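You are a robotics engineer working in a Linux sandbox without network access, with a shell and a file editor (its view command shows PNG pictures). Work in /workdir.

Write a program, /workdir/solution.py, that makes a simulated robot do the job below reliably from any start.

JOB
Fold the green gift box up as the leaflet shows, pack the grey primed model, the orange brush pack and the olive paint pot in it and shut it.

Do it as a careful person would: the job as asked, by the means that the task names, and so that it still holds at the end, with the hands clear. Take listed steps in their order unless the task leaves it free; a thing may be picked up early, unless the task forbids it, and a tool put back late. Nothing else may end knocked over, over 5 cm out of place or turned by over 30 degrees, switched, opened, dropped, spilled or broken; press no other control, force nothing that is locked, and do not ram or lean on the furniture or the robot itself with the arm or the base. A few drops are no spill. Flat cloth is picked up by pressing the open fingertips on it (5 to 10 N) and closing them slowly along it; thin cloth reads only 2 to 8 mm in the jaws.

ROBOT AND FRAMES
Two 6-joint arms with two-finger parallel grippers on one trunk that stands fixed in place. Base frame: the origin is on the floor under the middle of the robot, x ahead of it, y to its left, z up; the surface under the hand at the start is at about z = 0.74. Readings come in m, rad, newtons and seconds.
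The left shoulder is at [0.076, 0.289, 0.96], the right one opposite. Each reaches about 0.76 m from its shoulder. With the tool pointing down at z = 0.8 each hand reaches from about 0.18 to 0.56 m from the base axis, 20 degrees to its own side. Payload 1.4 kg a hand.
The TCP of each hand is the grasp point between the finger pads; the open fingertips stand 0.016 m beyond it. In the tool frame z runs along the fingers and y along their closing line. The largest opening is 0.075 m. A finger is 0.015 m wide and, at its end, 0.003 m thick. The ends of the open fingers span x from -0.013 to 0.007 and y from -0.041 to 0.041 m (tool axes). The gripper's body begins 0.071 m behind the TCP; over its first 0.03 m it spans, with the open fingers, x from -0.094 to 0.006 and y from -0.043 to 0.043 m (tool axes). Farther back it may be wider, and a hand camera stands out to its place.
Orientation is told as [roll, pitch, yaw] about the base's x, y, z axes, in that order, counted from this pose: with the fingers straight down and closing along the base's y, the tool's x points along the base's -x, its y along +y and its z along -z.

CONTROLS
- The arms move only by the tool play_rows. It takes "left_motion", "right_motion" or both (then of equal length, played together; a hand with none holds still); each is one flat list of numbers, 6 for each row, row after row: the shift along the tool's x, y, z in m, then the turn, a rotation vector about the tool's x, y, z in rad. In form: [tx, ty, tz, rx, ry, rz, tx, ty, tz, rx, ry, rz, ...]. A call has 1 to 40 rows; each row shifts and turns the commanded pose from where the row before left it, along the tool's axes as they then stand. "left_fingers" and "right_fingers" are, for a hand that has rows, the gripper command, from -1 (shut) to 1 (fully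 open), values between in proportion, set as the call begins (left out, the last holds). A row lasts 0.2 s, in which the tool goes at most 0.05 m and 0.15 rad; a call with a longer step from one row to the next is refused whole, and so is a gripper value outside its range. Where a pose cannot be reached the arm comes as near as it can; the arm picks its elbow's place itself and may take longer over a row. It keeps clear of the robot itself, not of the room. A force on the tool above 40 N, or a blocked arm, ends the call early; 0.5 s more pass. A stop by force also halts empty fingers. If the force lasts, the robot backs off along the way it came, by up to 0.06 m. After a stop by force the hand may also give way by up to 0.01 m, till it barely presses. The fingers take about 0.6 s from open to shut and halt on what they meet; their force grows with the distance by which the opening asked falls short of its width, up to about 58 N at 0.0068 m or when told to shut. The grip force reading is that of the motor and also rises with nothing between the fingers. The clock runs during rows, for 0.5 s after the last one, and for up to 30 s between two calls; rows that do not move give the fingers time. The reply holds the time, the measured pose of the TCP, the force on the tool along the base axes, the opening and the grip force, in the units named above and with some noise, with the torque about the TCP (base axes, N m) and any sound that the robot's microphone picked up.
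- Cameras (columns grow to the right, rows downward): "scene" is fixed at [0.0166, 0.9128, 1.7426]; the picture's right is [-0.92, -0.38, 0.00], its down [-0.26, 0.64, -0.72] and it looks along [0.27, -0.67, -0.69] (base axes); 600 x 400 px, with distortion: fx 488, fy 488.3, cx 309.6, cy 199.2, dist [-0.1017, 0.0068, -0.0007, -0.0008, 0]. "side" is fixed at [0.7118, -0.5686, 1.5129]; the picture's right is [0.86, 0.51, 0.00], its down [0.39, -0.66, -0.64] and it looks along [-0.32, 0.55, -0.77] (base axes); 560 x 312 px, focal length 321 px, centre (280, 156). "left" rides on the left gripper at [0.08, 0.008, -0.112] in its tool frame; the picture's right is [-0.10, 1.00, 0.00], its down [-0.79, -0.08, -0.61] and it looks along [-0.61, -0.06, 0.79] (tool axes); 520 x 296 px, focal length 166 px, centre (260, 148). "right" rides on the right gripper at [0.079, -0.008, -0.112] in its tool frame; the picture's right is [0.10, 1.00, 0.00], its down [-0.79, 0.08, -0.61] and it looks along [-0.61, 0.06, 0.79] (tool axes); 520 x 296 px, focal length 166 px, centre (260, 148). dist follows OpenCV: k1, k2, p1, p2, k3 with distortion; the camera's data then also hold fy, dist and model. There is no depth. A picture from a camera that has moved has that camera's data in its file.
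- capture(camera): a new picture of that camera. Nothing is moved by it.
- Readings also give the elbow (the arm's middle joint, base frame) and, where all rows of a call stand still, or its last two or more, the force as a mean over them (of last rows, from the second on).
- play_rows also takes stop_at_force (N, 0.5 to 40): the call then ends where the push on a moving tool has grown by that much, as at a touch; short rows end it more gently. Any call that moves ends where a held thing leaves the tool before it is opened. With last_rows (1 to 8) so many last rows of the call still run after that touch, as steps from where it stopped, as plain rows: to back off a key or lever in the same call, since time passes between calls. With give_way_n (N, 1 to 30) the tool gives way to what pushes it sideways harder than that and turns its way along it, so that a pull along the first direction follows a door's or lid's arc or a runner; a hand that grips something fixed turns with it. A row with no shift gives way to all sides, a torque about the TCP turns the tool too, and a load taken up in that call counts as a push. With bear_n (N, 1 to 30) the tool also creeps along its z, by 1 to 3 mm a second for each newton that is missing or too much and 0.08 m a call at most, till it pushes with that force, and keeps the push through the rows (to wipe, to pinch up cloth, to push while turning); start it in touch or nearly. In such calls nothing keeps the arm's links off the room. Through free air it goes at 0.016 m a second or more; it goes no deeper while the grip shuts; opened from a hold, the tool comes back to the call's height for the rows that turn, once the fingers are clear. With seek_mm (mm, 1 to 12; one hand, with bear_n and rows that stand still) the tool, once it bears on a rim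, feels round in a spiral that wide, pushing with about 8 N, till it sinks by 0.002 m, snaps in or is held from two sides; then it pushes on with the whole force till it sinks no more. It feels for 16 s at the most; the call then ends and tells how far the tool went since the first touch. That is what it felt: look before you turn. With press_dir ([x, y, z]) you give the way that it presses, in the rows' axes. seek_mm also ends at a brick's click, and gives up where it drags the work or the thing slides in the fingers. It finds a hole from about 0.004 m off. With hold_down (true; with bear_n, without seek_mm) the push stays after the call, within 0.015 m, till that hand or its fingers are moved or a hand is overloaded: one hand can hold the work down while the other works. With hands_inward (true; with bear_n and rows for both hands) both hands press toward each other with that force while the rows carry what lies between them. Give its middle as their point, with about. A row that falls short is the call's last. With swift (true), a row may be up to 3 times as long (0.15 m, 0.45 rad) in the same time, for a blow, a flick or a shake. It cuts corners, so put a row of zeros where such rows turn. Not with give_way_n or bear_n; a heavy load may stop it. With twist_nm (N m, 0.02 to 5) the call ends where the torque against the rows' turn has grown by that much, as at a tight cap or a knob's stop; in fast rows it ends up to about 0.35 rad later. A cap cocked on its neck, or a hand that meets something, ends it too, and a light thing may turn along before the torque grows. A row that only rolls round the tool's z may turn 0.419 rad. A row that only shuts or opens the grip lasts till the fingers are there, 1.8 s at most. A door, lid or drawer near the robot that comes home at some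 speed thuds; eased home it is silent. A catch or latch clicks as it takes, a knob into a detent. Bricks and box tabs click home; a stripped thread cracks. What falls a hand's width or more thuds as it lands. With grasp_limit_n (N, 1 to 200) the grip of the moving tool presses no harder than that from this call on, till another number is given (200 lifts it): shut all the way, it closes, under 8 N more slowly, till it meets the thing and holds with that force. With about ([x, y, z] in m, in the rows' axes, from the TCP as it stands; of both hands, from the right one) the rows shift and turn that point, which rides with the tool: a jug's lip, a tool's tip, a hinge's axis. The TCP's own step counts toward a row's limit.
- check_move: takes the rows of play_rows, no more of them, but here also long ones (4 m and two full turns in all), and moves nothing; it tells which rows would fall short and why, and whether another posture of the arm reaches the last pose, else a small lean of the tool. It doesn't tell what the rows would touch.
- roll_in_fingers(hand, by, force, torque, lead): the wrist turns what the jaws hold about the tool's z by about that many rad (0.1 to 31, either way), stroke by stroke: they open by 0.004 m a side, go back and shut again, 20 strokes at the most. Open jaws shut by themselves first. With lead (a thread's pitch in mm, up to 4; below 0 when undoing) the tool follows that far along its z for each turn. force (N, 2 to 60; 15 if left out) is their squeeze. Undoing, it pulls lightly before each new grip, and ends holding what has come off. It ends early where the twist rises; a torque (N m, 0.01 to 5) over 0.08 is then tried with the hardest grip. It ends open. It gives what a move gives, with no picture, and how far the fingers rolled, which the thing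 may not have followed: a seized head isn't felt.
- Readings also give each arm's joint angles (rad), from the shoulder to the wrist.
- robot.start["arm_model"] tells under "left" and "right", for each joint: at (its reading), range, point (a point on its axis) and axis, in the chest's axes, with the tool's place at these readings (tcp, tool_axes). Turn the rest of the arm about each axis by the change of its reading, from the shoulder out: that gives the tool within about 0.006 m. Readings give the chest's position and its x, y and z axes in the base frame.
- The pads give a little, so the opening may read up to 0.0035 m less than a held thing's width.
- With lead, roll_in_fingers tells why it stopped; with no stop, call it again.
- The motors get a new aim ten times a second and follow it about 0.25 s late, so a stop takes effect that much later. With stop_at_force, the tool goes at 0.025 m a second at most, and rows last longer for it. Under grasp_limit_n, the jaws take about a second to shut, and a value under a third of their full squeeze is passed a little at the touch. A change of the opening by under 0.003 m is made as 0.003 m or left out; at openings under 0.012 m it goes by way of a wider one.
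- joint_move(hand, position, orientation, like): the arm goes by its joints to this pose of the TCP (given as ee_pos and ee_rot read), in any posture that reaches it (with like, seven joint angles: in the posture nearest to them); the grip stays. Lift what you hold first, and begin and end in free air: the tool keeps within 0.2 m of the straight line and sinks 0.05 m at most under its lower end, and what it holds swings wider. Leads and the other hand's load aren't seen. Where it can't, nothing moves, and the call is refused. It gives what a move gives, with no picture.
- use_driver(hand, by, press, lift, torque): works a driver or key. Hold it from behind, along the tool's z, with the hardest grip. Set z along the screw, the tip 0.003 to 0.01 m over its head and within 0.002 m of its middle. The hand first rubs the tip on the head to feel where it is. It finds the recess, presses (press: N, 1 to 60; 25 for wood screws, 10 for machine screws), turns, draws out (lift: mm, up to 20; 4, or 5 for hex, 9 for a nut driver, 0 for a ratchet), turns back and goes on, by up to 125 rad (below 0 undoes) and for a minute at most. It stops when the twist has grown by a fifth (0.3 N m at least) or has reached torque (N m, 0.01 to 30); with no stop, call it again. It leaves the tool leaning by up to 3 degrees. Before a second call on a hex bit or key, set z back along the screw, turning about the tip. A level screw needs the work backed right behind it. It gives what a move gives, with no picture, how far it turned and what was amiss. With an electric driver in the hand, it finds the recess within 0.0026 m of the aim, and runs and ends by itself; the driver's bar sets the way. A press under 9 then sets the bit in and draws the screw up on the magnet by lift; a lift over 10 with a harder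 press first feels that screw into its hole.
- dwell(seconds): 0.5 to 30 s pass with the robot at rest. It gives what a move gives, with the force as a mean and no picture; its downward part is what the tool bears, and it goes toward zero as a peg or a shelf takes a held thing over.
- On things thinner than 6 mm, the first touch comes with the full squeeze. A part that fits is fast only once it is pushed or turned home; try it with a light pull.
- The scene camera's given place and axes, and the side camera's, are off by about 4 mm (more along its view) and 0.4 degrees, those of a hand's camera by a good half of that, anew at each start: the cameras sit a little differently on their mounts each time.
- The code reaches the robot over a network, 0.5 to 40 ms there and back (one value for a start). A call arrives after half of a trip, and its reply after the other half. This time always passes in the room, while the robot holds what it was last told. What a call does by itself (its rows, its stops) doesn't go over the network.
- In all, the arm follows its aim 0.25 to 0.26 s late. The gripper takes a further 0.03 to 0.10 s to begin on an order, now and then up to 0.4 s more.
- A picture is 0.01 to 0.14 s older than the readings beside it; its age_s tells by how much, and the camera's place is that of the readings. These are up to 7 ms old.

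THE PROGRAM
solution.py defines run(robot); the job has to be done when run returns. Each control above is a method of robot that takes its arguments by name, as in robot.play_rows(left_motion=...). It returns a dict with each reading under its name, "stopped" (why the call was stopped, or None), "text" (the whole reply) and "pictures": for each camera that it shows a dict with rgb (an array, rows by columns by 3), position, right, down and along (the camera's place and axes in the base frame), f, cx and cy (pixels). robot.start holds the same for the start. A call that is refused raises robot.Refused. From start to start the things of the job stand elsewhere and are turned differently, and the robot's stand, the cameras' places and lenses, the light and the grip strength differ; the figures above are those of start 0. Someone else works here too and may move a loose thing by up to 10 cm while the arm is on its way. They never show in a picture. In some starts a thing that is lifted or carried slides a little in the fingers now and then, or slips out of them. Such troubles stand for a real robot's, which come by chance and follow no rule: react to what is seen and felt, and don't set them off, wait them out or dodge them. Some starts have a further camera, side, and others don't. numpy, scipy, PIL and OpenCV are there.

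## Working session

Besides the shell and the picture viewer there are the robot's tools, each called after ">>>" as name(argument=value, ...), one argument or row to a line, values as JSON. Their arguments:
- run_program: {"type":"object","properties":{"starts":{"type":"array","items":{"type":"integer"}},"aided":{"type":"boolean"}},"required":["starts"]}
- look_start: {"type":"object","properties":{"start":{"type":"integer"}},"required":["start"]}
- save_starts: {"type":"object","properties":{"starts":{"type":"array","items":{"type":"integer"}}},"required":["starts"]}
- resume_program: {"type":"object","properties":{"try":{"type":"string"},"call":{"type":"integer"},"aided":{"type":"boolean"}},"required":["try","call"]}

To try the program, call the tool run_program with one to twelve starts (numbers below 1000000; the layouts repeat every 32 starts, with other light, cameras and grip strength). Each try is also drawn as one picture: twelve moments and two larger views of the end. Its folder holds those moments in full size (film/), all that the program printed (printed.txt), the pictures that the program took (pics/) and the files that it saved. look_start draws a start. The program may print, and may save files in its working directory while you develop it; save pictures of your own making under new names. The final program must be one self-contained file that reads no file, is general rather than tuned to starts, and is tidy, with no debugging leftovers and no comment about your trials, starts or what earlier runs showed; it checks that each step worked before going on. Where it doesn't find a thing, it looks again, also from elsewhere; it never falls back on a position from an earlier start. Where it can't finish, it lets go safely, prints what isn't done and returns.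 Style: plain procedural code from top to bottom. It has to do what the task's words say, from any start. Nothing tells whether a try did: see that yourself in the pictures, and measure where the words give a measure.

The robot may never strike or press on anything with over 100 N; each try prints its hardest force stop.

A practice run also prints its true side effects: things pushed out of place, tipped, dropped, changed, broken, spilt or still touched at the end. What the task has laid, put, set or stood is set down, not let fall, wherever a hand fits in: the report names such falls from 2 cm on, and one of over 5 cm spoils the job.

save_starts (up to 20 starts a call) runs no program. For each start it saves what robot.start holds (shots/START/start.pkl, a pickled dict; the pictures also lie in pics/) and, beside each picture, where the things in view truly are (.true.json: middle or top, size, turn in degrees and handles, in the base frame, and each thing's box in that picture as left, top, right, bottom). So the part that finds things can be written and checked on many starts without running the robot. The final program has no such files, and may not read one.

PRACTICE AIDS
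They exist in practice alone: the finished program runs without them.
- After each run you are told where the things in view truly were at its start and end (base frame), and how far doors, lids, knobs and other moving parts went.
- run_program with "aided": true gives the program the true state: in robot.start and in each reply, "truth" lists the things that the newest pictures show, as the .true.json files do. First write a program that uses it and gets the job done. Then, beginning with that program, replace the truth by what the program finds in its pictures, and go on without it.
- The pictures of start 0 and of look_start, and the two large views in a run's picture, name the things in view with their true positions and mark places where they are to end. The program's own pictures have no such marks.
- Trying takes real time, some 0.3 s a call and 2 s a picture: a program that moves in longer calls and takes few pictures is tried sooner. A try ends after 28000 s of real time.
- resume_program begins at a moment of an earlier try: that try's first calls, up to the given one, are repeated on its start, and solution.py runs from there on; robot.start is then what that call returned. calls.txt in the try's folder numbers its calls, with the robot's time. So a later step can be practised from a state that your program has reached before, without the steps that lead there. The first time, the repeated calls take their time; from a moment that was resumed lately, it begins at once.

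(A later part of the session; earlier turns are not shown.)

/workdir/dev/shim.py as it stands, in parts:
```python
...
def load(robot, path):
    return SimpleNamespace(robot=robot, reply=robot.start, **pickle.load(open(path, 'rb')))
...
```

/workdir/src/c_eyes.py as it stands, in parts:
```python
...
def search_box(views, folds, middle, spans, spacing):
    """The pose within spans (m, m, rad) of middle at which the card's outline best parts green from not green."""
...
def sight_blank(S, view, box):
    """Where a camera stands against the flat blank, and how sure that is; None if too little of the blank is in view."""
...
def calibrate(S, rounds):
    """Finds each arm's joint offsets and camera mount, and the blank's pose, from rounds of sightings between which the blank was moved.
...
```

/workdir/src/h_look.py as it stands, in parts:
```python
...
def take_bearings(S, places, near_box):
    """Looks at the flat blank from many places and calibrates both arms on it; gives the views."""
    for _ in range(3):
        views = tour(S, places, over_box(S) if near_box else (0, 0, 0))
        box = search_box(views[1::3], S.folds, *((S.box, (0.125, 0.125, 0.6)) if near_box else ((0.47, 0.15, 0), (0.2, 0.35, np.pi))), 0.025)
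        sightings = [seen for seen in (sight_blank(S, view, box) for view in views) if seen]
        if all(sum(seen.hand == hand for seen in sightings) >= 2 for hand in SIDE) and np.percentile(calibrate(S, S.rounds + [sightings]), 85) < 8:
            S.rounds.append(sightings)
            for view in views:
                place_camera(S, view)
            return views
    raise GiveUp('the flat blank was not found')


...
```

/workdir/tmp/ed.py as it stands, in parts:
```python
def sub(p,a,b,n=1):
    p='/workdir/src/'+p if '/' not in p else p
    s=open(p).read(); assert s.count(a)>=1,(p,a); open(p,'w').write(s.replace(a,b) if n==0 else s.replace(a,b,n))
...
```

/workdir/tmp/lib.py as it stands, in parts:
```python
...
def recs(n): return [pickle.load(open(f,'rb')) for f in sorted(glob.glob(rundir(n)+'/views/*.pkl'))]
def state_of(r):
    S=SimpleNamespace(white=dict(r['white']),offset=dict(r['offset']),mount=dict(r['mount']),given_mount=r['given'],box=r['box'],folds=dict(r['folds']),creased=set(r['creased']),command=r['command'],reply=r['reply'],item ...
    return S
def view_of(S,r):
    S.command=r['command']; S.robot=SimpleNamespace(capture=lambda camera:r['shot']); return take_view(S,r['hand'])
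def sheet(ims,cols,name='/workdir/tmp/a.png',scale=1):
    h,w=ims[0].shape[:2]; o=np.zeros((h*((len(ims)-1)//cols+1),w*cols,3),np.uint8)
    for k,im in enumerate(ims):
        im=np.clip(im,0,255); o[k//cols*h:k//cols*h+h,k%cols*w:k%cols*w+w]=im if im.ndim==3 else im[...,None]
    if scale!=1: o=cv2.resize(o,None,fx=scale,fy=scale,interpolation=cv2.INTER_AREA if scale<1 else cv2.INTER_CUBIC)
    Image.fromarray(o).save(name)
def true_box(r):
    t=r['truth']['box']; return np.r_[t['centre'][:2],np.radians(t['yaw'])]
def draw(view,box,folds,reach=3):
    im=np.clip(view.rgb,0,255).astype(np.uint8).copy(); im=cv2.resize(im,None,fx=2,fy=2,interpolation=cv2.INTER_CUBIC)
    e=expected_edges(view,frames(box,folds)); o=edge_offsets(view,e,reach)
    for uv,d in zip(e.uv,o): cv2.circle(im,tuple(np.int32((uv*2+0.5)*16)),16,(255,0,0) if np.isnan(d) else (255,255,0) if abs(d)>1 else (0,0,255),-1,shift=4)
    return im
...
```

```bash
cd /workdir; cat src/j_box.py src/k_fold.py src/l_main.py
```

```text
# ---------------------------------------------------------------- moving the box

ENOUGH = 0.45


def usual_place(S, stage):
    """Where both hands reach best for the sides (stage 0), the walls (1) and the lid (2)."""
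    x, y, yaw = ((0.41, 0.085, 33), (0.4, 0.04, -5), (0.42, 0.04, 17))[stage]
    return np.array([max(x, S.edge + 0.105), y, np.radians(yaw)])


def best_place(S, tasks, usual):
    """The pose of the box, not far from the usual one, at which the hardest of these jobs is easiest."""
    things, known, best = item_spheres(S), {}, (0, 0, 0)

    def merit(k):
        if k not in known:
            score = min(choose(S, task, usual + np.multiply(k, [0.015, 0.02, 0.12]), things)[0] for task in tasks)
            known[k] = min(score, 0.7) - 0.025 * length(k), score
        return known[k]

    moves = sorted(zip(*grid(range(-4, 4), range(-3, 3), range(-3, 3))), key=length)
    for k in moves:
        if 0.7 - 0.025 * length(k) < merit(best)[0] or (len(known) > 90 and merit(best)[1] > 0.25):
            break
        best = max(best, k, key=merit)
    return merit(best)[1], usual + np.multiply(best, [0.015, 0.02, 0.12])


def box_path(S, goal):
    """Poses that lead the box to goal, turning it about the middle of the card."""
    middle = (over_box(S) - lying(S.box)[1]) @ turn(2, S.box[2])
    ends = [np.r_[carried([middle], pose)[0, :2], yaw] for pose, yaw in ((S.box, S.box[2]), (goal, S.box[2] + wrap(goal[2] - S.box[2])))]
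    return np.array([np.r_[carried([-middle], pose)[0, :2], pose[2]] for pose in np.linspace(*ends, 5)])


def path_room(S, path):
    points, things = card_points(S.box, S.folds, 'outline'), np.concatenate([NOTHING, *item_spheres(S)])
    rooms = [min(card_room(S, points, pose), gap(spheres(moved_points(S, card_points(S.box, S.folds), pose), 0), things) / 0.012) for pose in path]
    return min(rooms[1:]) - min(rooms[0] - 0.3, 0)


def slide_holds(S, path):
    """Two holds, well apart, with which the hands can slide the card along path; None if there are none."""
    spots = np.array([(x, y, 0) for x in (0, -60, 60) for y in (-155, -100, -40, 40, 100, 165, 240)]) / 1000
    k, line, flip, lean = grid(np.arange(len(spots)), np.arange(4) * np.pi / 4, (1, -1), np.radians([0, -18, 18, -34, 34, -47, 47]))
    points = carried(spots, path)[:, k]
    steps = [step(0, 60), step(0, 11), step(0, 3, push=(0, -4))] + [step(0, 3, push=(0, -11))] * 7 + [step(0, 3), step(0, 60)]
    ways = make_ways(S, SIDE, [(points[j], turn(2, line)) for j in (0, 0, 0, 0, 0, 1, 2, 3, 4, 4, 4, 4)], steps, flip, lean, 0.3 * np.abs(lean), 0.0, low_corner=True)
    heading = np.gradient(points, axis=0).transpose(1, 0, 2)
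    ways.poses[3][:, 4:9] += 4.6 * heading / np.maximum(length(heading), 0.002)[..., None]
    best = {}
    for way in options(S, [keep_off_card(S, ways, [0, 3], margin=0.003)], S.box, item_spheres(S)):
        best.setdefault((way.hand, k[way.index]), []).append(way)
    pairs = []
    for a, b in ((a, b) for (h, i), A in best.items() for (g, j), B in best.items() if h < g and length(spots[i] - spots[j]) > 0.11 for a in A[:2] for b in B[:2]):
        score = min(a.score, b.score, *[(gap(a.shape[:, j].reshape(-1, 4), b.shape[:, j]) - 0.015) / 0.03 for j in (3, 6, 9)])
        pairs.append((score > 0.25, score - a.cost - b.cost + 2 * min(length(a.poses[0][3] - b.poses[0][3]), 0.25), len(pairs), (a, b)))
    return max(pairs)[3] if pairs and max(pairs)[0] else None


def slide(S, goal):
    """Slides the card toward goal under the fingertips of both hands, as far as they reach in one stroke."""
    change = np.r_[(goal - S.box)[:2], wrap(goal[2] - S.box[2])]
    middle, most = box_path(S, goal), min(1.2, 0.8 / max(abs(change[2]), 0.01))
    for share in most * np.array([1, 0.8, 0.6, 0.4, 0.25]):
        for aside in ((0, 0), (-0.03, 0), (0, -0.04), (-0.06, 0), (0.03, 0), (-0.03, -0.06), (0, 0.04))[:1 if share > 0.9 else None]:
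            pivot = np.r_[over_box(S)[:2] + share * (moved_points(S, over_box(S), middle[-1]) - over_box(S))[:2] + aside, S.box[2] + share * change[2]]
            path = box_path(S, np.r_[carried([(lying(S.box)[1] - over_box(S)) @ turn(2, S.box[2])], pivot)[0, :2], pivot[2]])
            holds = path_room(S, path) > 0.2 and slide_holds(S, path)
            if holds:
                for way in holds:
                    make_room(S, way)
                    pin(S, way)
                together(S, [(way, range(4, 12)) for way in holds], [0.015] + [0.006] * 4 + [0.015, 0.025, 0.03])
                S.box = path[3] + 0.3 * (path[4] - path[3])
                return
    raise GiveUp('the blank cannot be slid to where it can be folded')


def drag(S, goal):
    """Draws the box to goal by a wall that stands; False if none can be held all the way."""
    path, sets = box_path(S, goal), []
    for name in ['front wall'] if S.folds['inner wall'] > 60 else [name for name in SIDES if S.folds[name] > 60]:
        grip = [step(-3.3, 25, back=back) if name == 'front wall' else polar(S.folds[name], 28, back=back) for back in [55] + [0] * 5 + [55]]
        ways = crease_ways(S, name, grip, (0, -25, 25), range(-30, 31, 15), 0.04)
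        keep_off_card(S, ways, [1], [name, 'wall top', 'inner wall', 'near front ear', 'far front ear'], 0.04)
        ways.poses = moved(ways.poses, S.box, path[[0, 0, 1, 2, 3, 4, 4]])
        sets.append(ways)
    for way in options(S, sets, S.box, item_spheres(S))[:1] if path_room(S, path) > 0 else ():
        if way.score > 0.25:
            make_room(S, way)
            arrive(S, way)
            follow(S, way, [1], fix=1)
            grip_card(S, way, 1)
            follow(S, way, range(2, 6), 0.012, fix=1)
            play(S, {way.hand: [S.command[way.hand]]}, still=2, jaws=0.035)
            follow(S, way, [6])
            S.box = path[-1]
            return True
    return False


def move_box(S, goal):
    for _ in range(10):
        if length((goal - S.box)[:2]) < 0.008 and abs(wrap(goal[2] - S.box[2])) < 0.06:
            return
        if not drag(S, goal):
            slide(S, goal)
        look(S)


def bring_blank(S):
    look(S)
    move_box(S, best_place(S, [sweep_job(S), near_side_job(S)], usual_place(S, 0))[1])
    take_bearings(S, BLANK_VIEWS, True)


def prepare(S, stage, make, *details):
    """The ways to do a job, after the box is moved to a better place for it if need be."""
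    for _ in range(3):
        task = make(S, *details)
        score, ways = choose(S, task, S.box, item_spheres(S))
        if score >= ENOUGH:
            break
        better, goal = best_place(S, [task], usual_place(S, stage))
        if better < score + 0.12 and score > 0.1 or better <= 0:
            break
        move_box(S, goal)
        ways = []
    if not ways:
        score, ways = choose(S, make(S, *details), S.box, item_spheres(S))
    if not ways:
        raise GiveUp('the hands do not reach the box as they must')
    for way in ways:
        make_room(S, way)
    return ways
# ---------------------------------------------------------------- folding

SIDES = ('far side', 'near side')
EARS = ('far front ear', 'near front ear', 'far back ear', 'near back ear')


def pin(S, way):
    arrive(S, way)
    glance(S, way.hand)
    follow(S, way, [1], 0.03, fix=1)
    follow(S, way, [2, 3], (0.004, 0.02))


def unpin(S, way):
    follow(S, way, [2, 1, 0], (0.03, 0.01, 0.03))


def grip_card(S, way, k, speed=0.02, still=3):
    follow(S, way, [k], speed, jaws=0, still=still, grasp_limit_n=200)
    if width(S, way.hand) < 0.0008:
        raise Miss('the fingers missed the card')


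def release(S, way, jaws):
    play(S, {way.hand: [S.command[way.hand]]}, still=2, jaws=jaws)


def expect(S, name, angle):
    S.creased.add(name)
    S.folds[name] = angle


def fold_over(S, way, name, first):
    """Turns a gripped side up and well past upright, brings it back and lets it go."""
    expect(S, name, 67)
    follow(S, way, range(first, first + 5), 0.012, still=10)
    follow(S, way, range(first + 5, first + 8))
    release(S, way, 0.04)
    follow(S, way, [first + 8])


def raise_far_side(S):
    """The near side is pinned and the blank tipped up on that crease by its far edge, which then stays up high enough to be gripped."""
    work, aid = prepare(S, 0, sweep_job)
    pin(S, aid)
    arrive(S, work)
    follow(S, work, [1, 2], (0.03, 0.004))
    follow(S, work, range(3, 12), 0.012, still=8)
    follow(S, work, range(12, 16), 0.015)
    expect(S, 'near side', 13)
    for grip in options(S, far_side_job(S, [work.hand]).work, S.box)[:1]:
        follow(S, grip, [0], jaws=grip.opening)
        follow(S, grip, [1], fix=1)
        follow(S, grip, [2], 0.008)
        grip_card(S, grip, 2)
        unpin(S, aid)
        route(S, aid.hand, home(aid.hand))
        fold_over(S, grip, 'far side', 3)


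def raise_near_side(S):
    way, = prepare(S, 0, near_side_job)
    arrive(S, way)
    glance(S, way.hand)
    follow(S, way, [1], 0.03, fix=1)
    follow(S, way, [2, 3], (0.004, 0.008))
    grip_card(S, way, 4)
    fold_over(S, way, 'near side', 5)


def press_side(S, name):
    """Presses a side far inward for a while, so that it springs back no further than upright."""
    work, aid = prepare(S, 0, press_job, name)
    pin(S, aid)
    arrive(S, work)
    follow(S, work, range(1, 6), 0.015, fix=2)
    wait(S, 28)
    expect(S, name, 90)
    for ear in EARS:
        if PANELS[ear].parent == name:
            expect(S, ear, -20)
    follow(S, work, range(6, 10), 0.025)
    unpin(S, aid)


def fold_ear(S, name, top):
    work, aid = prepare(S, 1, ear_job, name, top)
    pin(S, aid)
    arrive(S, work, 0.075 if S.folds[name] < 30 else 0.04)
    glance(S, work.hand)
    follow(S, work, [1])
    grip_card(S, work, 2, 0.006, 2)
    expect(S, name, 0.6 * top)
    follow(S, work, range(3, 7), 0.015, still=2)
    wait(S, 20)
    follow(S, work, [7, 8])
    release(S, work, 0.024)
    follow(S, work, [9], 0.03)
    unpin(S, aid)


def raise_front(S):
    """One hand lifts the box by its near side, so that the other gets a finger under the inner wall and can draw the front wall up."""
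    work, aid = prepare(S, 1, front_job)
    arrive(S, aid, 0.045)
    glance(S, aid.hand)
    follow(S, aid, [1])
    grip_card(S, aid, 1)
    follow(S, aid, [2])
    arrive(S, work)
    follow(S, work, [1], fix=1)
    follow(S, work, [2], 0.01)
    grip_card(S, work, 3)
    for name, angle in (('front wall', 56), ('wall top', 5), ('inner wall', 5)):
        expect(S, name, angle)
    together(S, [(aid, [3, 4]), (work, [4, 5])], still=1)
    together(S, [(aid, [5, 5]), (work, [6, 7])], still=4)
    wait(S, 25)
    follow(S, work, [8, 9])
    release(S, work, 0.04)
    follow(S, work, [10])
    follow(S, aid, [6], still=2)
    release(S, aid, 0.04)
    follow(S, aid, [7])


def straighten(S, name):
    way, = prepare(S, 1, upright_job, name, 94)
    arrive(S, way)
    follow(S, way, [1])
    grip_card(S, way, 2, still=5)
    release(S, way, 0.03)
    follow(S, way, [0])


def roll_in(S):
    """Pushes the front wall upright, rolls the inner wall over the ears, squeezes the two together and presses the tabs into the floor."""
    work, aid = prepare(S, 1, roll_job)
    pin(S, aid)
    arrive(S, work)
    follow(S, work, [1, 2])
    follow(S, work, range(3, 9), 0.01)
    wait(S, 10)
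    for name in ('front wall', 'wall top', 'inner wall', 'near front ear', 'far front ear'):
        expect(S, name, 90)
    S.sounds = ''
    follow(S, work, [9], 0.008, still=2)
    follow(S, work, [10], 0.012, still=1)
    follow(S, work, [11], 0.006, jaws=0, grasp_limit_n=24, still=12)
    follow(S, work, [12], 0.01, still=4)
    follow(S, work, [13])
    release(S, work, 0.02)
    follow(S, work, [14])
    follow(S, work, [15], jaws=0, grasp_limit_n=200, still=2, fix=1)
    for k in (16, 17, 18):
        if 'click' not in S.sounds:
            follow(S, work, [k], 0.01, still=2)
    follow(S, work, [19, 20])
    unpin(S, aid)


def hold_wall(S, way):
    arrive(S, way)
    glance(S, way.hand)
    follow(S, way, [1], fix=1)
    grip_card(S, way, 1)


def leave_wall(S, way):
    follow(S, way, [1])
    release(S, way, 0.035)
    follow(S, way, [0])


def raise_back(S):
    """One hand tips the tray on its front crease, so that the other can take the flap and draw lid and back wall up."""
    work, aid = prepare(S, 1, back_job)
    hold_wall(S, aid)
    follow(S, aid, [2, 3], 0.015, still=2)
    S.folds['pitch'] = 25
    try:
        arrive(S, work, 0.075)
    finally:
        del S.folds['pitch']
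    follow(S, work, [1], 0.015)
    grip_card(S, work, 1)
    for name, angle in (('back wall', 42), ('lid', 0), ('flap', 0)):
        expect(S, name, angle)
    together(S, [(aid, [4, 5]), (work, [2, 3])])
    follow(S, work, range(4, 8), still=2)
    wait(S, 25)
    follow(S, work, [8, 9])
    release(S, work, 0.05)
    follow(S, work, [10])
    leave_wall(S, aid)


def twist(S, name, top, seconds):
    """Grips a wing or the flap and turns it about its crease to top, while the other hand holds the box down."""
    first = 35 if name == 'flap' and S.folds[name] < 25 else min(S.folds[name] + 45, 100)
    work, aid = prepare(S, 2, twist_job, name, first, top, (0, -30, 30) if name == 'flap' else (0, 20, -22))
    hold_wall(S, aid)
    follow(S, aid, [2])
    arrive(S, work, 0.075)
    follow(S, work, [1], still=1)
    grip_card(S, work, 2, 0.004)
    expect(S, name, (0.59 if seconds else 0.5) * top)
    follow(S, work, [3, 4], still=2)
    if seconds:
        wait(S, seconds)
    follow(S, work, [5, 6])
    release(S, work, 0.03)
    follow(S, work, [7])
    leave_wall(S, aid)


def shut(S):
    """One hand brings the lid over and presses it down; the other first holds the box and then pushes the flap in behind the inner wall."""
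    work, aid = prepare(S, 2, shut_job)
    arrive(S, aid)
    follow(S, aid, [1], still=2, fix=1)
    follow(S, aid, [2, 3], (0.004, 0.02), still=2)
    arrive(S, work, 0.0)
    for name in ('back wall', 'lid', 'flap', 'near wing', 'far wing', 'near back ear', 'far back ear'):
        expect(S, name, 90)
    follow(S, work, range(1, 8), 0.012, still=1)
    follow(S, work, [8], 0.012, jaws=0.072, still=1)
    follow(S, aid, range(4, 8), 0.015)
    follow(S, work, [9, 10], 0.006, still=1)
    for k in range(5):
        together(S, [(work, [11 + k]), (aid, [8 + k])], 0.006, still=1)
    follow(S, aid, [13, 14], 0.015)
    route(S, aid.hand, home(aid.hand), 0.0)
    follow(S, work, [16], 0.012, still=2)
    wait(S, 25)
    follow(S, work, [17, 18], 0.012)
# ---------------------------------------------------------------- the job

def until(S, what, done, action, tries=4, check=look):
    """Does an action, and looks at what came of it, till it has worked."""
    for attempt in range(tries + 1):
        try:
            if attempt and check:
                check(S)
            if done():
                return
            if attempt < tries:
                action()
        except Miss:
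            let_go(S)
    raise GiveUp(f'could not {what}')


def get_ready(S):
    for hand in SIDE:
        settle(S, hand)
    until(S, 'survey the table', lambda: S.surveyed, lambda: survey(S), 2, None)


def clear_table(S):
    until(S, 'set the items aside', lambda: not any(in_the_way(S, name) for name in ITEMS),
          lambda: set_aside(S, [name for name in ITEMS if in_the_way(S, name)]), 12, None)


def place_blank(S):
    rounds = len(S.rounds)
    until(S, 'bring the blank within reach', lambda: len(S.rounds) > rounds, lambda: bring_blank(S), 3, None)


def fold_sides(S):
    until(S, 'raise the far side', lambda: S.folds['far side'] > 45, lambda: raise_far_side(S))
    until(S, 'raise the near side', lambda: S.folds['near side'] > 45, lambda: raise_near_side(S))
    for name in SIDES:
        until(S, 'crease the sides', lambda: S.folds[name] > 84, lambda: press_side(S, name))


def fold_ears(S):
    for name, top, least in zip(EARS, (130, 130, 148, 148), (68, 68, 80, 80)):
        until(S, 'fold the ears in', lambda: S.folds[name] > least, lambda: fold_ear(S, name, top))


def fold_front(S):
    until(S, 'raise the front wall', lambda: S.folds['front wall'] > 45, lambda: raise_front(S))
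    for name in SIDES:
        until(S, 'set the sides upright', lambda: S.folds[name] > 85, lambda: straighten(S, name))


def lock_front(S):
    until(S, 'lock the inner wall', lambda: S.folds['inner wall'] > 75, lambda: roll_in(S))
    for name in ('front wall', 'wall top', 'inner wall', *SIDES, *EARS[:2]):
        S.folds[name] = 90
        S.creased.discard(name)


def fold_back(S):
    until(S, 'raise the back wall', lambda: S.folds['back wall'] > 30, lambda: raise_back(S))


def fold_lid(S):
    for name in ('far wing', 'near wing'):
        until(S, 'fold the wings in', lambda: S.folds[name] > 35, lambda: twist(S, name, 105, 0))
        until(S, 'fold the wings in', lambda: S.folds[name] > 84, lambda: twist(S, name, 152, 20))
    until(S, 'fold the flap in', lambda: S.folds['flap'] > 45, lambda: twist(S, 'flap', 120, 0))


def pack_items(S):
    for name in ITEMS:
        until(S, f'pack the {name}', lambda: is_packed(S, name), lambda: pack(S, name), 8)


def shut_box(S):
    until(S, 'shut the lid', lambda: S.folds['lid'] > 80, lambda: shut(S), 1)


STAGES = (get_ready, clear_table, place_blank, fold_sides, fold_ears, fold_front, lock_front, fold_back, fold_lid, pack_items, shut_box)


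def run(robot):
    S = begin(robot)
    for k, stage in enumerate(STAGES):
        try:
            stage(S)
        except (GiveUp, robot.Refused) as reason:
            print(f'Stopped: {reason}. Not done:', ', '.join(left.__name__.replace('_', ' ') for left in STAGES[k:]))
            break
    else:
        print('The box is folded, packed and shut.')
    let_go(S)
```

```bash
cd /workdir; cat tmp/lib.py tmp/ed.py; cat dev/r2.py; ls runs/092_start0 runs/092_start0/views; grep -v 'stops so far' runs/092_start0/log.txt | cut -c1-200 | head -20
```

```text
import glob,pickle,sys,time,os
exec('\n\n'.join(open(f).read() for f in sorted(glob.glob('/workdir/src/*.py'))))
np.set_printoptions(precision=3,suppress=True,linewidth=200)
from PIL import Image
def rundir(n): return sorted(glob.glob(f'/workdir/runs/{n:03d}*' if isinstance(n,int) else f'/workdir/runs/{n}*'))[0]
def recs(n): return [pickle.load(open(f,'rb')) for f in sorted(glob.glob(rundir(n)+'/views/*.pkl'))]
def state_of(r):
    S=SimpleNamespace(white=dict(r['white']),offset=dict(r['offset']),mount=dict(r['mount']),given_mount=r['given'],box=r['box'],folds=dict(r['folds']),creased=set(r['creased']),command=r['command'],reply=r['reply'],items={})
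    return S
def view_of(S,r):
    S.command=r['command']; S.robot=SimpleNamespace(capture=lambda camera:r['shot']); return take_view(S,r['hand'])
def sheet(ims,cols,name='/workdir/tmp/a.png',scale=1):
    h,w=ims[0].shape[:2]; o=np.zeros((h*((len(ims)-1)//cols+1),w*cols,3),np.uint8)
    for k,im in enumerate(ims):
        im=np.clip(im,0,255); o[k//cols*h:k//cols*h+h,k%cols*w:k%cols*w+w]=im if im.ndim==3 else im[...,None]
    if scale!=1: o=cv2.resize(o,None,fx=scale,fy=scale,interpolation=cv2.INTER_AREA if scale<1 else cv2.INTER_CUBIC)
    Image.fromarray(o).save(name)
def true_box(r):
    t=r['truth']['box']; return np.r_[t['centre'][:2],np.radians(t['yaw'])]
def draw(view,box,folds,reach=3):
    im=np.clip(view.rgb,0,255).astype(np.uint8).copy(); im=cv2.resize(im,None,fx=2,fy=2,interpolation=cv2.INTER_CUBIC)
    e=expected_edges(view,frames(box,folds)); o=edge_offsets(view,e,reach)
    for uv,d in zip(e.uv,o): cv2.circle(im,tuple(np.int32((uv*2+0.5)*16)),16,(255,0,0) if np.isnan(d) else (255,255,0) if abs(d)>1 else (0,0,255),-1,shift=4)
    return im
def surveyed(n):
    R=recs(n)[:12]; S=state_of(R[0]); S.white={}
    V=[view_of(S,r) for r in R]
    box=search_box(V[:2]+V[3::5],S.folds,np.array([0.47,0.17,0]),(0.2,0.3,np.pi),0.025)
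    seen=[s for s in (sight_blank(S,v,box) for v in V) if s]
    for s in seen: s.box=box
    calibrate(S,[seen])
    for v in V: place_camera(S,v)
    S.truth=R[-1]['truth']
    return S,V
TN={'model':'grey primed model','brush pack':'orange brush pack','paint pot':'olive paint pot'}
def gauge(S,tb,t):
    """true item -> calibrated frame via the box"""
    a=S.box[2]-tb[2]; return np.r_[S.box[:2]+turn(2,a)[:2,:2]@(np.array(t['centre'][:2])-tb[:2]),np.radians(t['yaw'])+a]
def item_error(S,tb,truth,n,pose):
    t=gauge(S,tb,truth[TN[n]]); t[2]-=np.pi/2*(n=='model'); d=(pose[:2]-t[:2])@turn(2,t[2] if n!='paint pot' else 0)[:2,:2]*1e3
    a=np.degrees(wrap(pose[2]-t[2])); return d.round().astype(int),round(a if n=='model' else (a+90)%180-90) if n!='paint pot' else 0
import json
EDGE={**{s:0.2 for s in (11,16)},**{s:0.235 for s in (2,6,7,9,14,21,22,23,24,26,28,30,31)},**{s:0.285 for s in (0,1,4,5,10,12,13,27,29)},**{s:0.34 for s in (3,8,15,17,18,19,20,25)}}
def layout(s):
    T={}
    for f in glob.glob(f'/workdir/shots/{s}/pics/*.true.json'):
        d=json.load(open(f)); T.update({t['name']:t for t in (d if isinstance(d,list) else d['things'])})
    st=pickle.load(open(f'/workdir/shots/{s}/start.pkl','rb')); S=begin(SimpleNamespace(start=st)); S.edge=EDGE[s]; S.tall=np.ones_like(S.low)
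    P=lambda t:np.r_[t['centre'][:2],np.radians(t['yaw'])]
    S.box=P(T['green gift box'])
    for n,t in TN.items():
        p=P(T[t])
        if n=='model': p[2]-=np.pi/2; p[:2]-=0.016*np.array([np.cos(p[2]),np.sin(p[2])])
        S.items[n]=p
    S.T=T
    return S
SHORT={'near side':'NS','far side':'FS','near front ear':'NF','far front ear':'FF','near back ear':'NB','far back ear':'FB','front wall':'FW','wall top':'WT','inner wall':'IW','back wall':'BW','lid':'LID','near wing':'NW','far wing':'FWi','flap':'FL'}
def tname(n): return n.replace('near','left').replace('far','right').replace('wing','lid wing').replace('flap','lid flap')
def true_folds(r): return {'roll':0,**{n:r['truth'].get(tname(n),{}).get('now',r['folds'][n]) for n in HINGES}}
def looks(n):
    """groups of consecutive views taken with the same guess"""
    R=recs(n); G=[]
    for r in R:
        if G and np.array_equal(G[-1][-1]['box'],r['box']) and G[-1][-1]['folds']==r['folds'] and r['shot']['pictures'][r['hand']]['position'][2]>0.97 and G[-1][-1]['shot']['pictures'][G[-1][-1]['hand']]['position'][2]>0.97: G[-1].append(r)
        else: G.append([r])
    return [g for g in G if len(g) in (2,4,6) and g[0]['hand']!=g[-1]['hand']]
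def errs(S,fit,r):
    T=true_folds(r); return ' '.join(f"{SHORT[n]}{fit.folds[n]-T[n]:+.0f}" for n in HINGES if n in S.creased and abs(fit.folds[n]-T[n])>3)
def state(n,name,t=None):
    S=SimpleNamespace(**pickle.load(open(rundir(n)+f'/{name}.pkl','rb'))); S.reply=recs(n)[-1]['reply']; return S
def at(n,t): return min(recs(n),key=lambda r:abs(r['reply']['time']-t))
def item_marks(im,v,name,p,k=2):
    it=ITEMS[name]; P=carried(it.rim,p); o=it.outward@lying(p)[0].T; P=P+UP*np.where(((v.position-P)*o).sum(-1)>0,*it.rims)[:,None]
    for uv in pixels(v,P): cv2.circle(im,tuple(np.int32((uv+.5)*k)),2,(255,0,255),-1)
    return im
def why(S,ways,box,hand,things=(),top=3):
    points,R,tips,forces=poses=moved(ways.poses,ways.box,box)
    true=backward(hand, points - apply(R, tips), R); joints=np.stack(aim(S,hand,*poses),1)
    lag=length(np.diff(forward(hand,joints)[0],axis=1))[:,0]; jr=joint_room(joints).min(1)/0.15
    joints[:,0]=true; sh=balls(hand,joints,ways.opening); bulk=sh[:,0,:,FINGER_BALLS:]
    T={'joint':jr,'lag':(0.108-lag)/0.02,'body':(body_gap(hand,sh).min(1)-0.005)/0.02,'over':((bulk[...,2]-bulk[...,3]).min(-1)-TABLE-0.008)/0.012,'wall':wall_gap(S,sh[:,0])/0.01,'things':gap(sh[:,0],np.concatenate([NOTHING,*things]))/0.01,'room':ways.room[:,None]+0*jr,
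       'backing':np.where((forces[..., 2] < -2.5) & (points[..., 2] < TABLE + 0.07), points[..., 0] - S.edge, 1)/0.025}
    tot=np.min([v.min(1) for v in T.values()],0)
    for k in np.argsort(-tot)[:top]: print(' ',hand,k,f'{tot[k]:.2f}',{n:(round(float(v[k].min()),2),int(v[k].argmin())) for n,v in T.items() if v[k].min()<0.8})
def sub(p,a,b,n=1):
    p='/workdir/src/'+p if '/' not in p else p
    s=open(p).read(); assert s.count(a)>=1,(p,a); open(p,'w').write(s.replace(a,b) if n==0 else s.replace(a,b,n))
def redef(p,name,text):
    import re
    p='/workdir/src/'+p; s=open(p).read(); a=s.index(f'def {name}('); m=re.search(r'\n\n\n(?=\S)',s[a:]); b=a+m.start() if m else len(s.rstrip('\n'))
    open(p,'w').write(s[:a]+text.strip('\n')+s[b:])
_load=load
def load(robot,path):
    S=_load(robot,path); S.packed={}; return S
def run(robot): go(robot, 9, 10, '/workdir/runs/090_start22/stage9.pkl')
runs/092_start0:
calls.txt
end.pkl
film
film.png
log.txt
pics
printed.txt
s0002.pkl
solution.py
stage0.pkl
views

runs/092_start0/views:
000.pkl
001.pkl
002.pkl
003.pkl
004.pkl
005.pkl
006.pkl
007.pkl
008.pkl
009.pkl
010.pkl
011.pkl
012.pkl
013.pkl
014.pkl
015.pkl
016.pkl
017.pkl
018.pkl
019.pkl
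020.pkl
021.pkl
022.pkl
023.pkl
024.pkl
025.pkl
026.pkl
027.pkl
028.pkl
029.pkl
0s ## 0 get_ready call 0 real 0
108s !! GiveUp the flat blank was not found ['take_bearings:1163']
```

```bash
cd /workdir; export OMP_NUM_THREADS=1 OPENBLAS_NUM_THREADS=1; cat > tmp/u1.py <<'P'
exec(open('/workdir/tmp/lib.py').read())
R=recs('092_start0')[:10]; S=state_of(R[0]); S.white={}
V=[view_of(S,r) for r in R]
print(true_box(R[-1]))
box=search_box(V[1::3],S.folds,np.array((0.47, 0.15, 0)), (0.2, 0.35, np.pi), 0.025); print(box)
box2=search_box(V,S.folds,np.array((0.47, 0.15, 0)), (0.2, 0.35, np.pi), 0.025); print(box2)
for b in (box,true_box(R[-1])):
  seen=[sight_blank(S,v,b) for v in V]; print([s is not None for s in seen])
  try: print(calibrate(S,[[s for s in seen if s]]), S.box, S.offset)
  except Exception as e: print(e)
sheet([cv2.resize(draw(v,true_box(R[-1]),S.folds),None,fx=.5,fy=.5) for v in V],3)
P
python3 tmp/u1.py
```

```text
[ 0.437  0.139 -0.105]
[0.453 0.267 3.008]
[0.453 0.267 3.008]
[False, False, False, False, False, False, False, True, False, False]
[1.406] [0.447 0.282 3.177] {'left': array([0., 0., 0., 0., 0., 0.]), 'right': array([ 0.   ,  0.005, -0.003, -0.047, -0.003,  0.005])}
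[True, True, True, True, True, True, True, True, False, True]
[0.421 1.685 1.981 0.676 2.22  0.788 1.525 0.387 2.162] [ 0.434  0.134 -0.103] {'left': array([ 0.007, -0.017,  0.011,  0.001, -0.027, -0.021]), 'right': array([-0.022, -0.014,  0.011,  0.008,  0.012,  0.069])}
```

View /workdir/tmp/a.png

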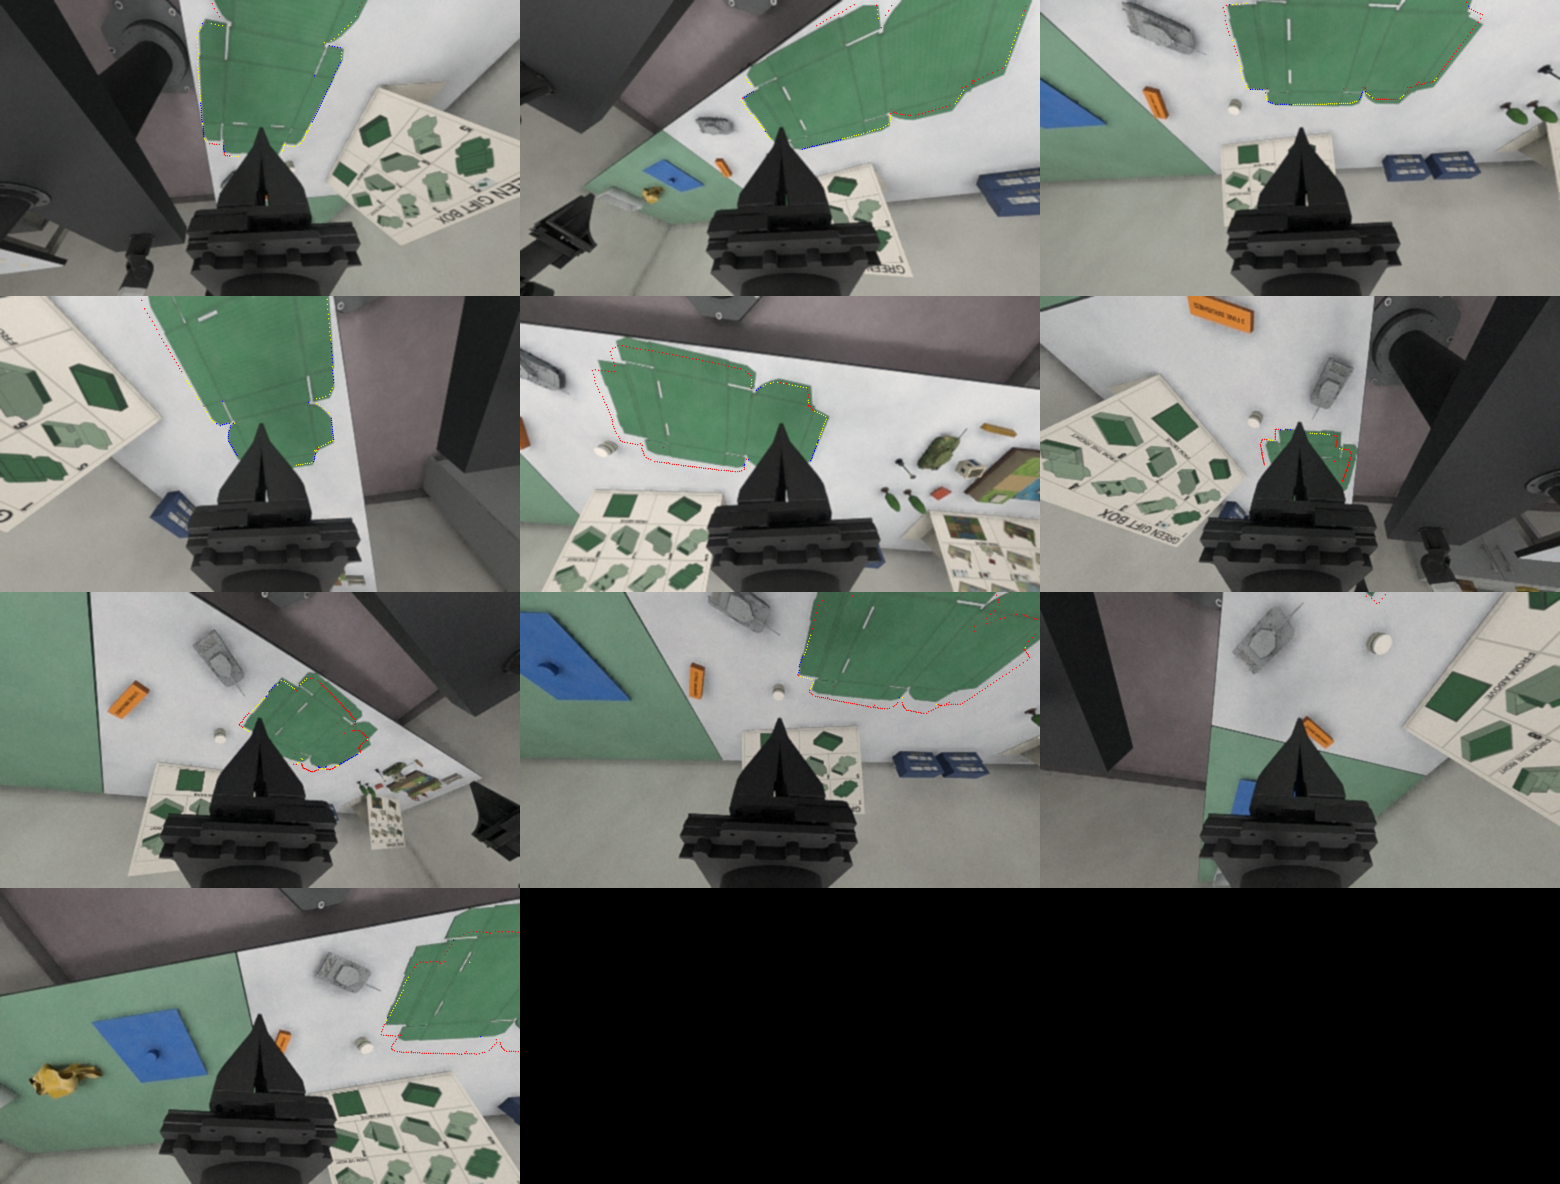

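```bash
cd /workdir; export OMP_NUM_THREADS=1 OPENBLAS_NUM_THREADS=1; cat > tmp/e.py <<'P'
exec(open('/workdir/tmp/ed.py').read())
sub('h_look.py','''        box = search_box(views[1::3], S.folds, *((S.box, (0.125, 0.125, 0.6)) if near_box else ((0.47, 0.15, 0), (0.2, 0.35, np.pi))), 0.025)
        sightings = [seen for seen in (sight_blank(S, view, box) for view in views) if seen]
''','''        guesses = [(S.box, (0.125, 0.125, 0.6))] if near_box else [((0.47, 0.15, yaw), (0.2, 0.35, np.pi / 2)) for yaw in (0, np.pi)]
        boxes = [search_box(views[1::3], S.folds, *guess, 0.025) for guess in guesses]
        sightings = max([[seen for seen in (sight_blank(S, view, box) for view in views) if seen] for box in boxes], key=len)
''')
P
python3 tmp/e.py; grep -v 'stops so far' runs/092_start2/log.txt | cut -c1-170 | awk 'NR<=75'
```

```text
0s ## 0 get_ready call 0 real 0
36s   take_bearings 9 box 0.346 0.295 173 off [-20.6   4.8   1.2] {'l': [0.2, -0.8, 0.6, 3.5, -0.1, 0.0], 'r': [1.1, -1.3, 1.8, 0.3, -0.0, 2.8]}
36s   survey edge 0.224 {'model': [0.499, -0.174, 3.072], 'brush pack': [0.324, -0.09, 1.881], 'paint pot': [0.523, -0.099, 0.0]}
36s ## 1 clear_table call 24 real 36
36s carry_item model [ 0.484 -0.26  -3.142] False
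49s   sight_item 1 [ 0.499 -0.174  3.07 ]
50s   sight_item 1 [ 0.5   -0.174  3.067]
67s   sight_item 7 [ 0.486 -0.258 -3.044]
67s carry_item brush pack [ 0.324 -0.28   2.094] False
73s   sight_item 2 [ 0.324 -0.091  1.865]
75s   sight_item 2 [ 0.325 -0.093  1.87 ]
93s   sight_item 4 [ 0.328 -0.279  2.088]
93s carry_item paint pot [ 0.424 -0.34   0.   ] False
100s   sight_item 6 [ 0.525 -0.094  0.   ]
102s   sight_item 1 [ 0.526 -0.093  0.   ]
122s   sight_item 2 [ 0.425 -0.341  0.   ]
122s ## 2 place_blank call 78 real 109
130s   look box 0.346 0.294 173 off [-20.7   4.1   0.9]
130s   best_place 0.73 [0.41  0.085 0.576]
130s move_box [0.41  0.085 0.576]
130s slide [0.41  0.085 0.576]
135s   glance 80/83 [ 1.   2.1 -0.2]
141s   glance 75/79 [3.7 1.3 0.2]
161s   look box 0.389 0.246 139 off [-17.5   4.5   1. ]
161s slide [0.41  0.085 0.576]
166s   glance 77/83 [-1.   0.1 -0.1]
172s   glance 117/124 [1.2 1.5 0.4]
192s   look box 0.414 0.191 102 off [-16.    3.5   1. ]
192s slide [0.41  0.085 0.576]
201s   glance 82/83 [-1.7 -2.6 -0.7]
209s   glance 117/122 [-3.1  1.  -0.2]
234s   look box 0.428 0.132 62 off [-15.8   2.9   1.1]
234s slide [0.41  0.085 0.576]
239s   glance 80/84 [-1.1  0.8 -0.3]
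249s   glance 96/101 [-1.1  3.1  0. ]
273s   look box 0.414 0.101 47 off [-15.5   2.7   0.2]
273s slide [0.41  0.085 0.576]
278s   glance 83/86 [-0.6  1.4 -0.2]
285s   glance 86/88 [-1.9  3.   0. ]
303s   look box 0.407 0.087 36 off [-16.6   3.5   1.3]
346s   take_bearings 10 box 0.410 0.089 37 off [-13.7   5.7   1.6] {'l': [1.1, -1.3, 1.0, 3.3, -0.4, 0.6], 'r': [1.1, -0.3, 0.5, 0.8, -0.3, 2.6]}
346s ## 3 fold_sides call 183 real 323
346s raise_far_side
354s   prepare l20:0.80 r16:0.56
360s   glance 117/125 [-0.6 -0.9 -0.1]
  >> play_rows 386.6 stopped in row 1 (right hand): the force on the tool passed its limit at 40 N (the readings are from after the stop); the commanded pose is now the m
387s !! Miss stopped in row 1 (right hand): the force on the tool passed its limit at 40 N (the readings are from after the stop); the commanded pose is now the measured 
387s let_go
409s   look box 0.411 0.077 36 off [-13.1   5.9   1.1] NS=9 FS=0(24)
409s raise_far_side
413s   prepare l40:0.80 r96:0.80
419s   glance 114/141 [ 0.7 -2.8 -0.4]
444s !! Miss the fingers missed the card ['raise_far_side:1607', 'grip_card:1573']
444s let_go
466s   look box 0.365 0.049 39 off [-11.2   3.3   1.2] NS=7 FS=0(20)
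466s raise_far_side
466s   best_place 0.69 [0.41  0.085 0.576]
466s move_box [0.41  0.085 0.576]
466s slide [0.41  0.085 0.576]
472s   glance 73/94 [-2.4  2.2 -0.1]
479s   glance 52/93 [ 0.5 -1.7  0.3]
499s   look box 0.405 0.082 30 off [-12.6   6.5   1.8] NS=9 FS=0(20)
502s   prepare l20:0.80 r16:0.69
508s   glance 120/152 [ 0.7 -2.7 -0.4]
534s !! Miss the fingers missed the card ['raise_far_side:1607', 'grip_card:1573']
534s let_go
555s   look box 0.350 0.060 31 off [-11.5   4.2   1.7] NS=10 FS=0(20)
555s raise_far_side
555s   best_place 0.69 [0.41  0.085 0.576]
555s move_box [0.41  0.085 0.576]
555s slide [0.41  0.085 0.576]
561s   glance 75/89 [-2.2  1.9 -0.2]
568s   glance 48/94 [-0.1 -1.6  0.1]
587s   look box 0.389 0.079 26 off [-13.2   5.7   1.6] NS=9 FS=0(20)
587s slide [0.41  0.085 0.576]
```

```bash
cd /workdir; python3 - <<'P'
import glob,json
for s in range(32):
    T={}
    for f in glob.glob(f'/workdir/shots/{s}/pics/*.true.json'):
        d=json.load(open(f)); T.update({t['name']:t for t in (d if isinstance(d,list) else d['things'])})
    print(s,T['green gift box']['centre'][2],end='; ')
P
echo; sed -n 186,206p runs/092_start2/calls.txt | cut -c1-220; ls runs/092_start2/film runs/092_start2/pics | head -30
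```

```text
0 0.741; 1 0.741; 2 0.741; 3 0.741; 4 0.741; 5 0.741; 6 0.741; 7 0.741; 8 0.741; 9 0.741; 10 0.741; 11 0.741; 12 0.741; 13 0.741; 14 0.741; 15 0.741; 16 0.741; 17 0.741; 18 0.741; 19 0.741; 20 0.741; 21 0.741; 22 0.741; 23 0.741; 24 0.741; 25 0.741; 26 0.741; 27 0.741; 28 0.741; 29 0.741; 30 0.741; 31 0.741; 
186 359.8 s capture
187 360.9 s play_rows
188 361.6 s play_rows
189 363.7 s play_rows
190 367.6 s play_rows
191 369.7 s play_rows
192 377.2 s play_rows
193 380.6 s play_rows
194 382.1 s play_rows
195 383.4 s play_rows
196 384.1 s play_rows
197 385.6 s play_rows
198 386.6 s play_rows
199 387.4 s joint_move
200 388.7 s play_rows
201 390.5 s play_rows
202 392.0 s play_rows
203 395.0 s play_rows
204 396.3 s play_rows
205 401.7 s play_rows
206 404.7 s play_rows
runs/092_start2/film:
00_0s.png
01_36s.png
02_92s.png
03_137s.png
04_230s.png
05_331s.png
06_527s.png
07_735s.png
08_911s.png
09_1066s.png
10_1314s.png
11_1499s.png

runs/092_start2/pics:
000_left.json
000_left.png
000_right.json
000_right.png
000_scene.json
000_scene.png
000_side.json
000_side.png
006_left.json
006_left.png
008_left.json
008_left.png
011_left.json
011_left.png
013_left.json
```

```bash
cd /workdir; grep -v 'stops so far' runs/092_start11/log.txt | cut -c1-200 | tail -22; echo; grep -v 'stops so far' runs/092_start3/log.txt | cut -c1-200 | tail -36; ls runs | tail -8
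```

```text
1218s   glance 75/106 [ 0.3 -0.4 -0.1]
1225s   sight_item 6 [ 0.408  0.085 -2.746]
1230s   look box 0.402 0.047 25 off [ 0.4 13.   2.6] NB=89 FB=90 BW=20 LID=-4(-0) NW=90 FWi=91 FL=62
1230s carry_item brush pack [0.395 0.013 0.429] True
1233s   sight_item 4 [ 0.293 -0.258  0.52 ]
1235s   sight_item 1 [ 0.295 -0.258  0.519]
1249s   glance 106/213 [2.6 2.3 0.8]
1256s   sight_item 2 [0.396 0.014 0.422]
1260s   look box 0.402 0.047 25 off [ 0.3 13.2  2.5] NB=89 FB=87 BW=20(17) LID=-4(-0) NW=90 FWi=91 FL=62
1260s carry_item paint pot [0.463 0.046 1.476] True
1264s   sight_item 5 [ 0.396 -0.299  0.   ]
1265s   sight_item 1 [ 0.397 -0.299  0.   ]
1280s   glance 142/196 [-1.9 -3.   0. ]
1287s   sight_item 2 [0.461 0.047 1.476]
1293s   look box 0.403 0.047 25 off [ 0.6 13.1  2.5] NB=89 FB=90 BW=20(17) LID=-4(-0) NW=89 FWi=91 FL=62
1293s ## 10 shut_box call 628 real 1470
1293s shut
1293s   best_place 0.80 [0.42  0.04  0.297]
1293s move_box [0.42  0.04  0.297]
1308s   look box 0.416 0.044 17 off [ 0.1 14.4  2.4] NB=89 FB=89 BW=20 LID=-5(-1) NW=90 FWi=90 FL=65(60)
1311s   prepare l2:0.80 r0:0.80
1412s   look box 0.422 0.031 19 off [ 1.1 12.5  2.2] NB=87 FB=86 BW=102(52) LID=77(56) NW=90 FWi=91 FL=86(9)

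1032s   look box 0.444 0.041 31 off [2.2 9.8 2. ] NB=88 FB=89 WT=90(75) IW=90(104) BW=31 LID=-2 NW=50 FWi=90 FL=-2
1036s   prepare l61:0.80 r8:0.80
1040s   glance 104/145 [ 0.2 -0.9 -0.4]
1086s   look box 0.443 0.043 32 off [2.5 9.4 2.1] NB=88 FB=89 WT=90(74) IW=90(105) BW=23 LID=-3(-0) NW=90 FWi=90 FL=1
1086s twist flap 120 0
1086s   prepare l5:0.80 r8:0.80
1089s   glance 104/146 [-0.1 -1.2 -0.5]
1117s   look box 0.441 0.044 32 off [2.  8.8 2.2] NB=88 FB=88 WT=90(74) IW=90(105) BW=22 LID=-3 NW=91 FWi=90 FL=60
1117s ## 9 pack_items call 500 real 1306
1117s carry_item model [0.41  0.061 0.563] True
1121s   sight_item 6 [ 0.487 -0.426  0.967]
1123s   sight_item 3 [ 0.486 -0.428  0.993]
1140s   glance 122/196 [ 0.4  0.3 -0.4]
1146s   sight_item 11 [0.417 0.066 0.527]
1151s   look box 0.442 0.043 32 off [2.5 8.2 2.1] NB=88 FB=89 WT=90(74) IW=90(105) BW=22 LID=-3(-0) NW=90 FWi=90 FL=59
1151s carry_item brush pack [0.439 0.008 0.56 ] True
1154s   sight_item 2 [ 0.476 -0.263  1.621]
1156s   sight_item 0 [ 0.476 -0.263  1.623]
1170s   glance 142/201 [-0.1 -0.3 -0.3]
1177s   sight_item 8 [0.443 0.014 0.559]
1181s   look box 0.441 0.044 32 off [2.4 9.  2.2] NB=88 FB=89 WT=90(74) IW=90(105) BW=22 LID=-3(-0) NW=90 FWi=90 FL=60
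1181s carry_item paint pot [0.502 0.051 0.563] True
1185s !! Miss the paint pot is not where it was ['sight_item:1300']
1185s let_go
1201s   look box 0.441 0.044 32 off [2.3 8.8 2.1] NB=88 FB=88 WT=90(74) IW=90(105) BW=23 LID=-4(-0) NW=90 FWi=90 FL=60
1201s seek_item paint pot
1216s ## 10 shut_box call 567 real 1381
1216s shut
1216s   best_place 0.80 [0.445 0.04  0.297]
1216s move_box [0.445 0.04  0.297]
1234s   look box 0.441 0.041 17 off [1.7 9.2 1.4] NB=88 FB=87 WT=90(73) IW=90(106) BW=21 LID=-2 NW=89 FWi=90 FL=59
1234s   prepare l2:0.80 r0:0.80
  >> play_rows 1272.2 stopped in row 9 (left hand): the force on the tool passed its limit at 40 N (the readings are from after the stop); the commanded pose is now the measured one
1272s !! Miss stopped in row 9 (left hand): the force on the tool passed its limit at 40 N (the readings are from after the stop); the commanded pose is now the measured one ['shut:1784', 'follow:824'
1272s let_go
1292s   look box 0.445 0.026 13 off [ 5.3 11.8  0.8] NB=92(90) FB=74(88) BW=81(50) LID=5(40) NW=90 FWi=92 FL=87(56)
088_start22
089_start22
090_start22
091_start22
092_start0
092_start11
092_start2
092_start3
```

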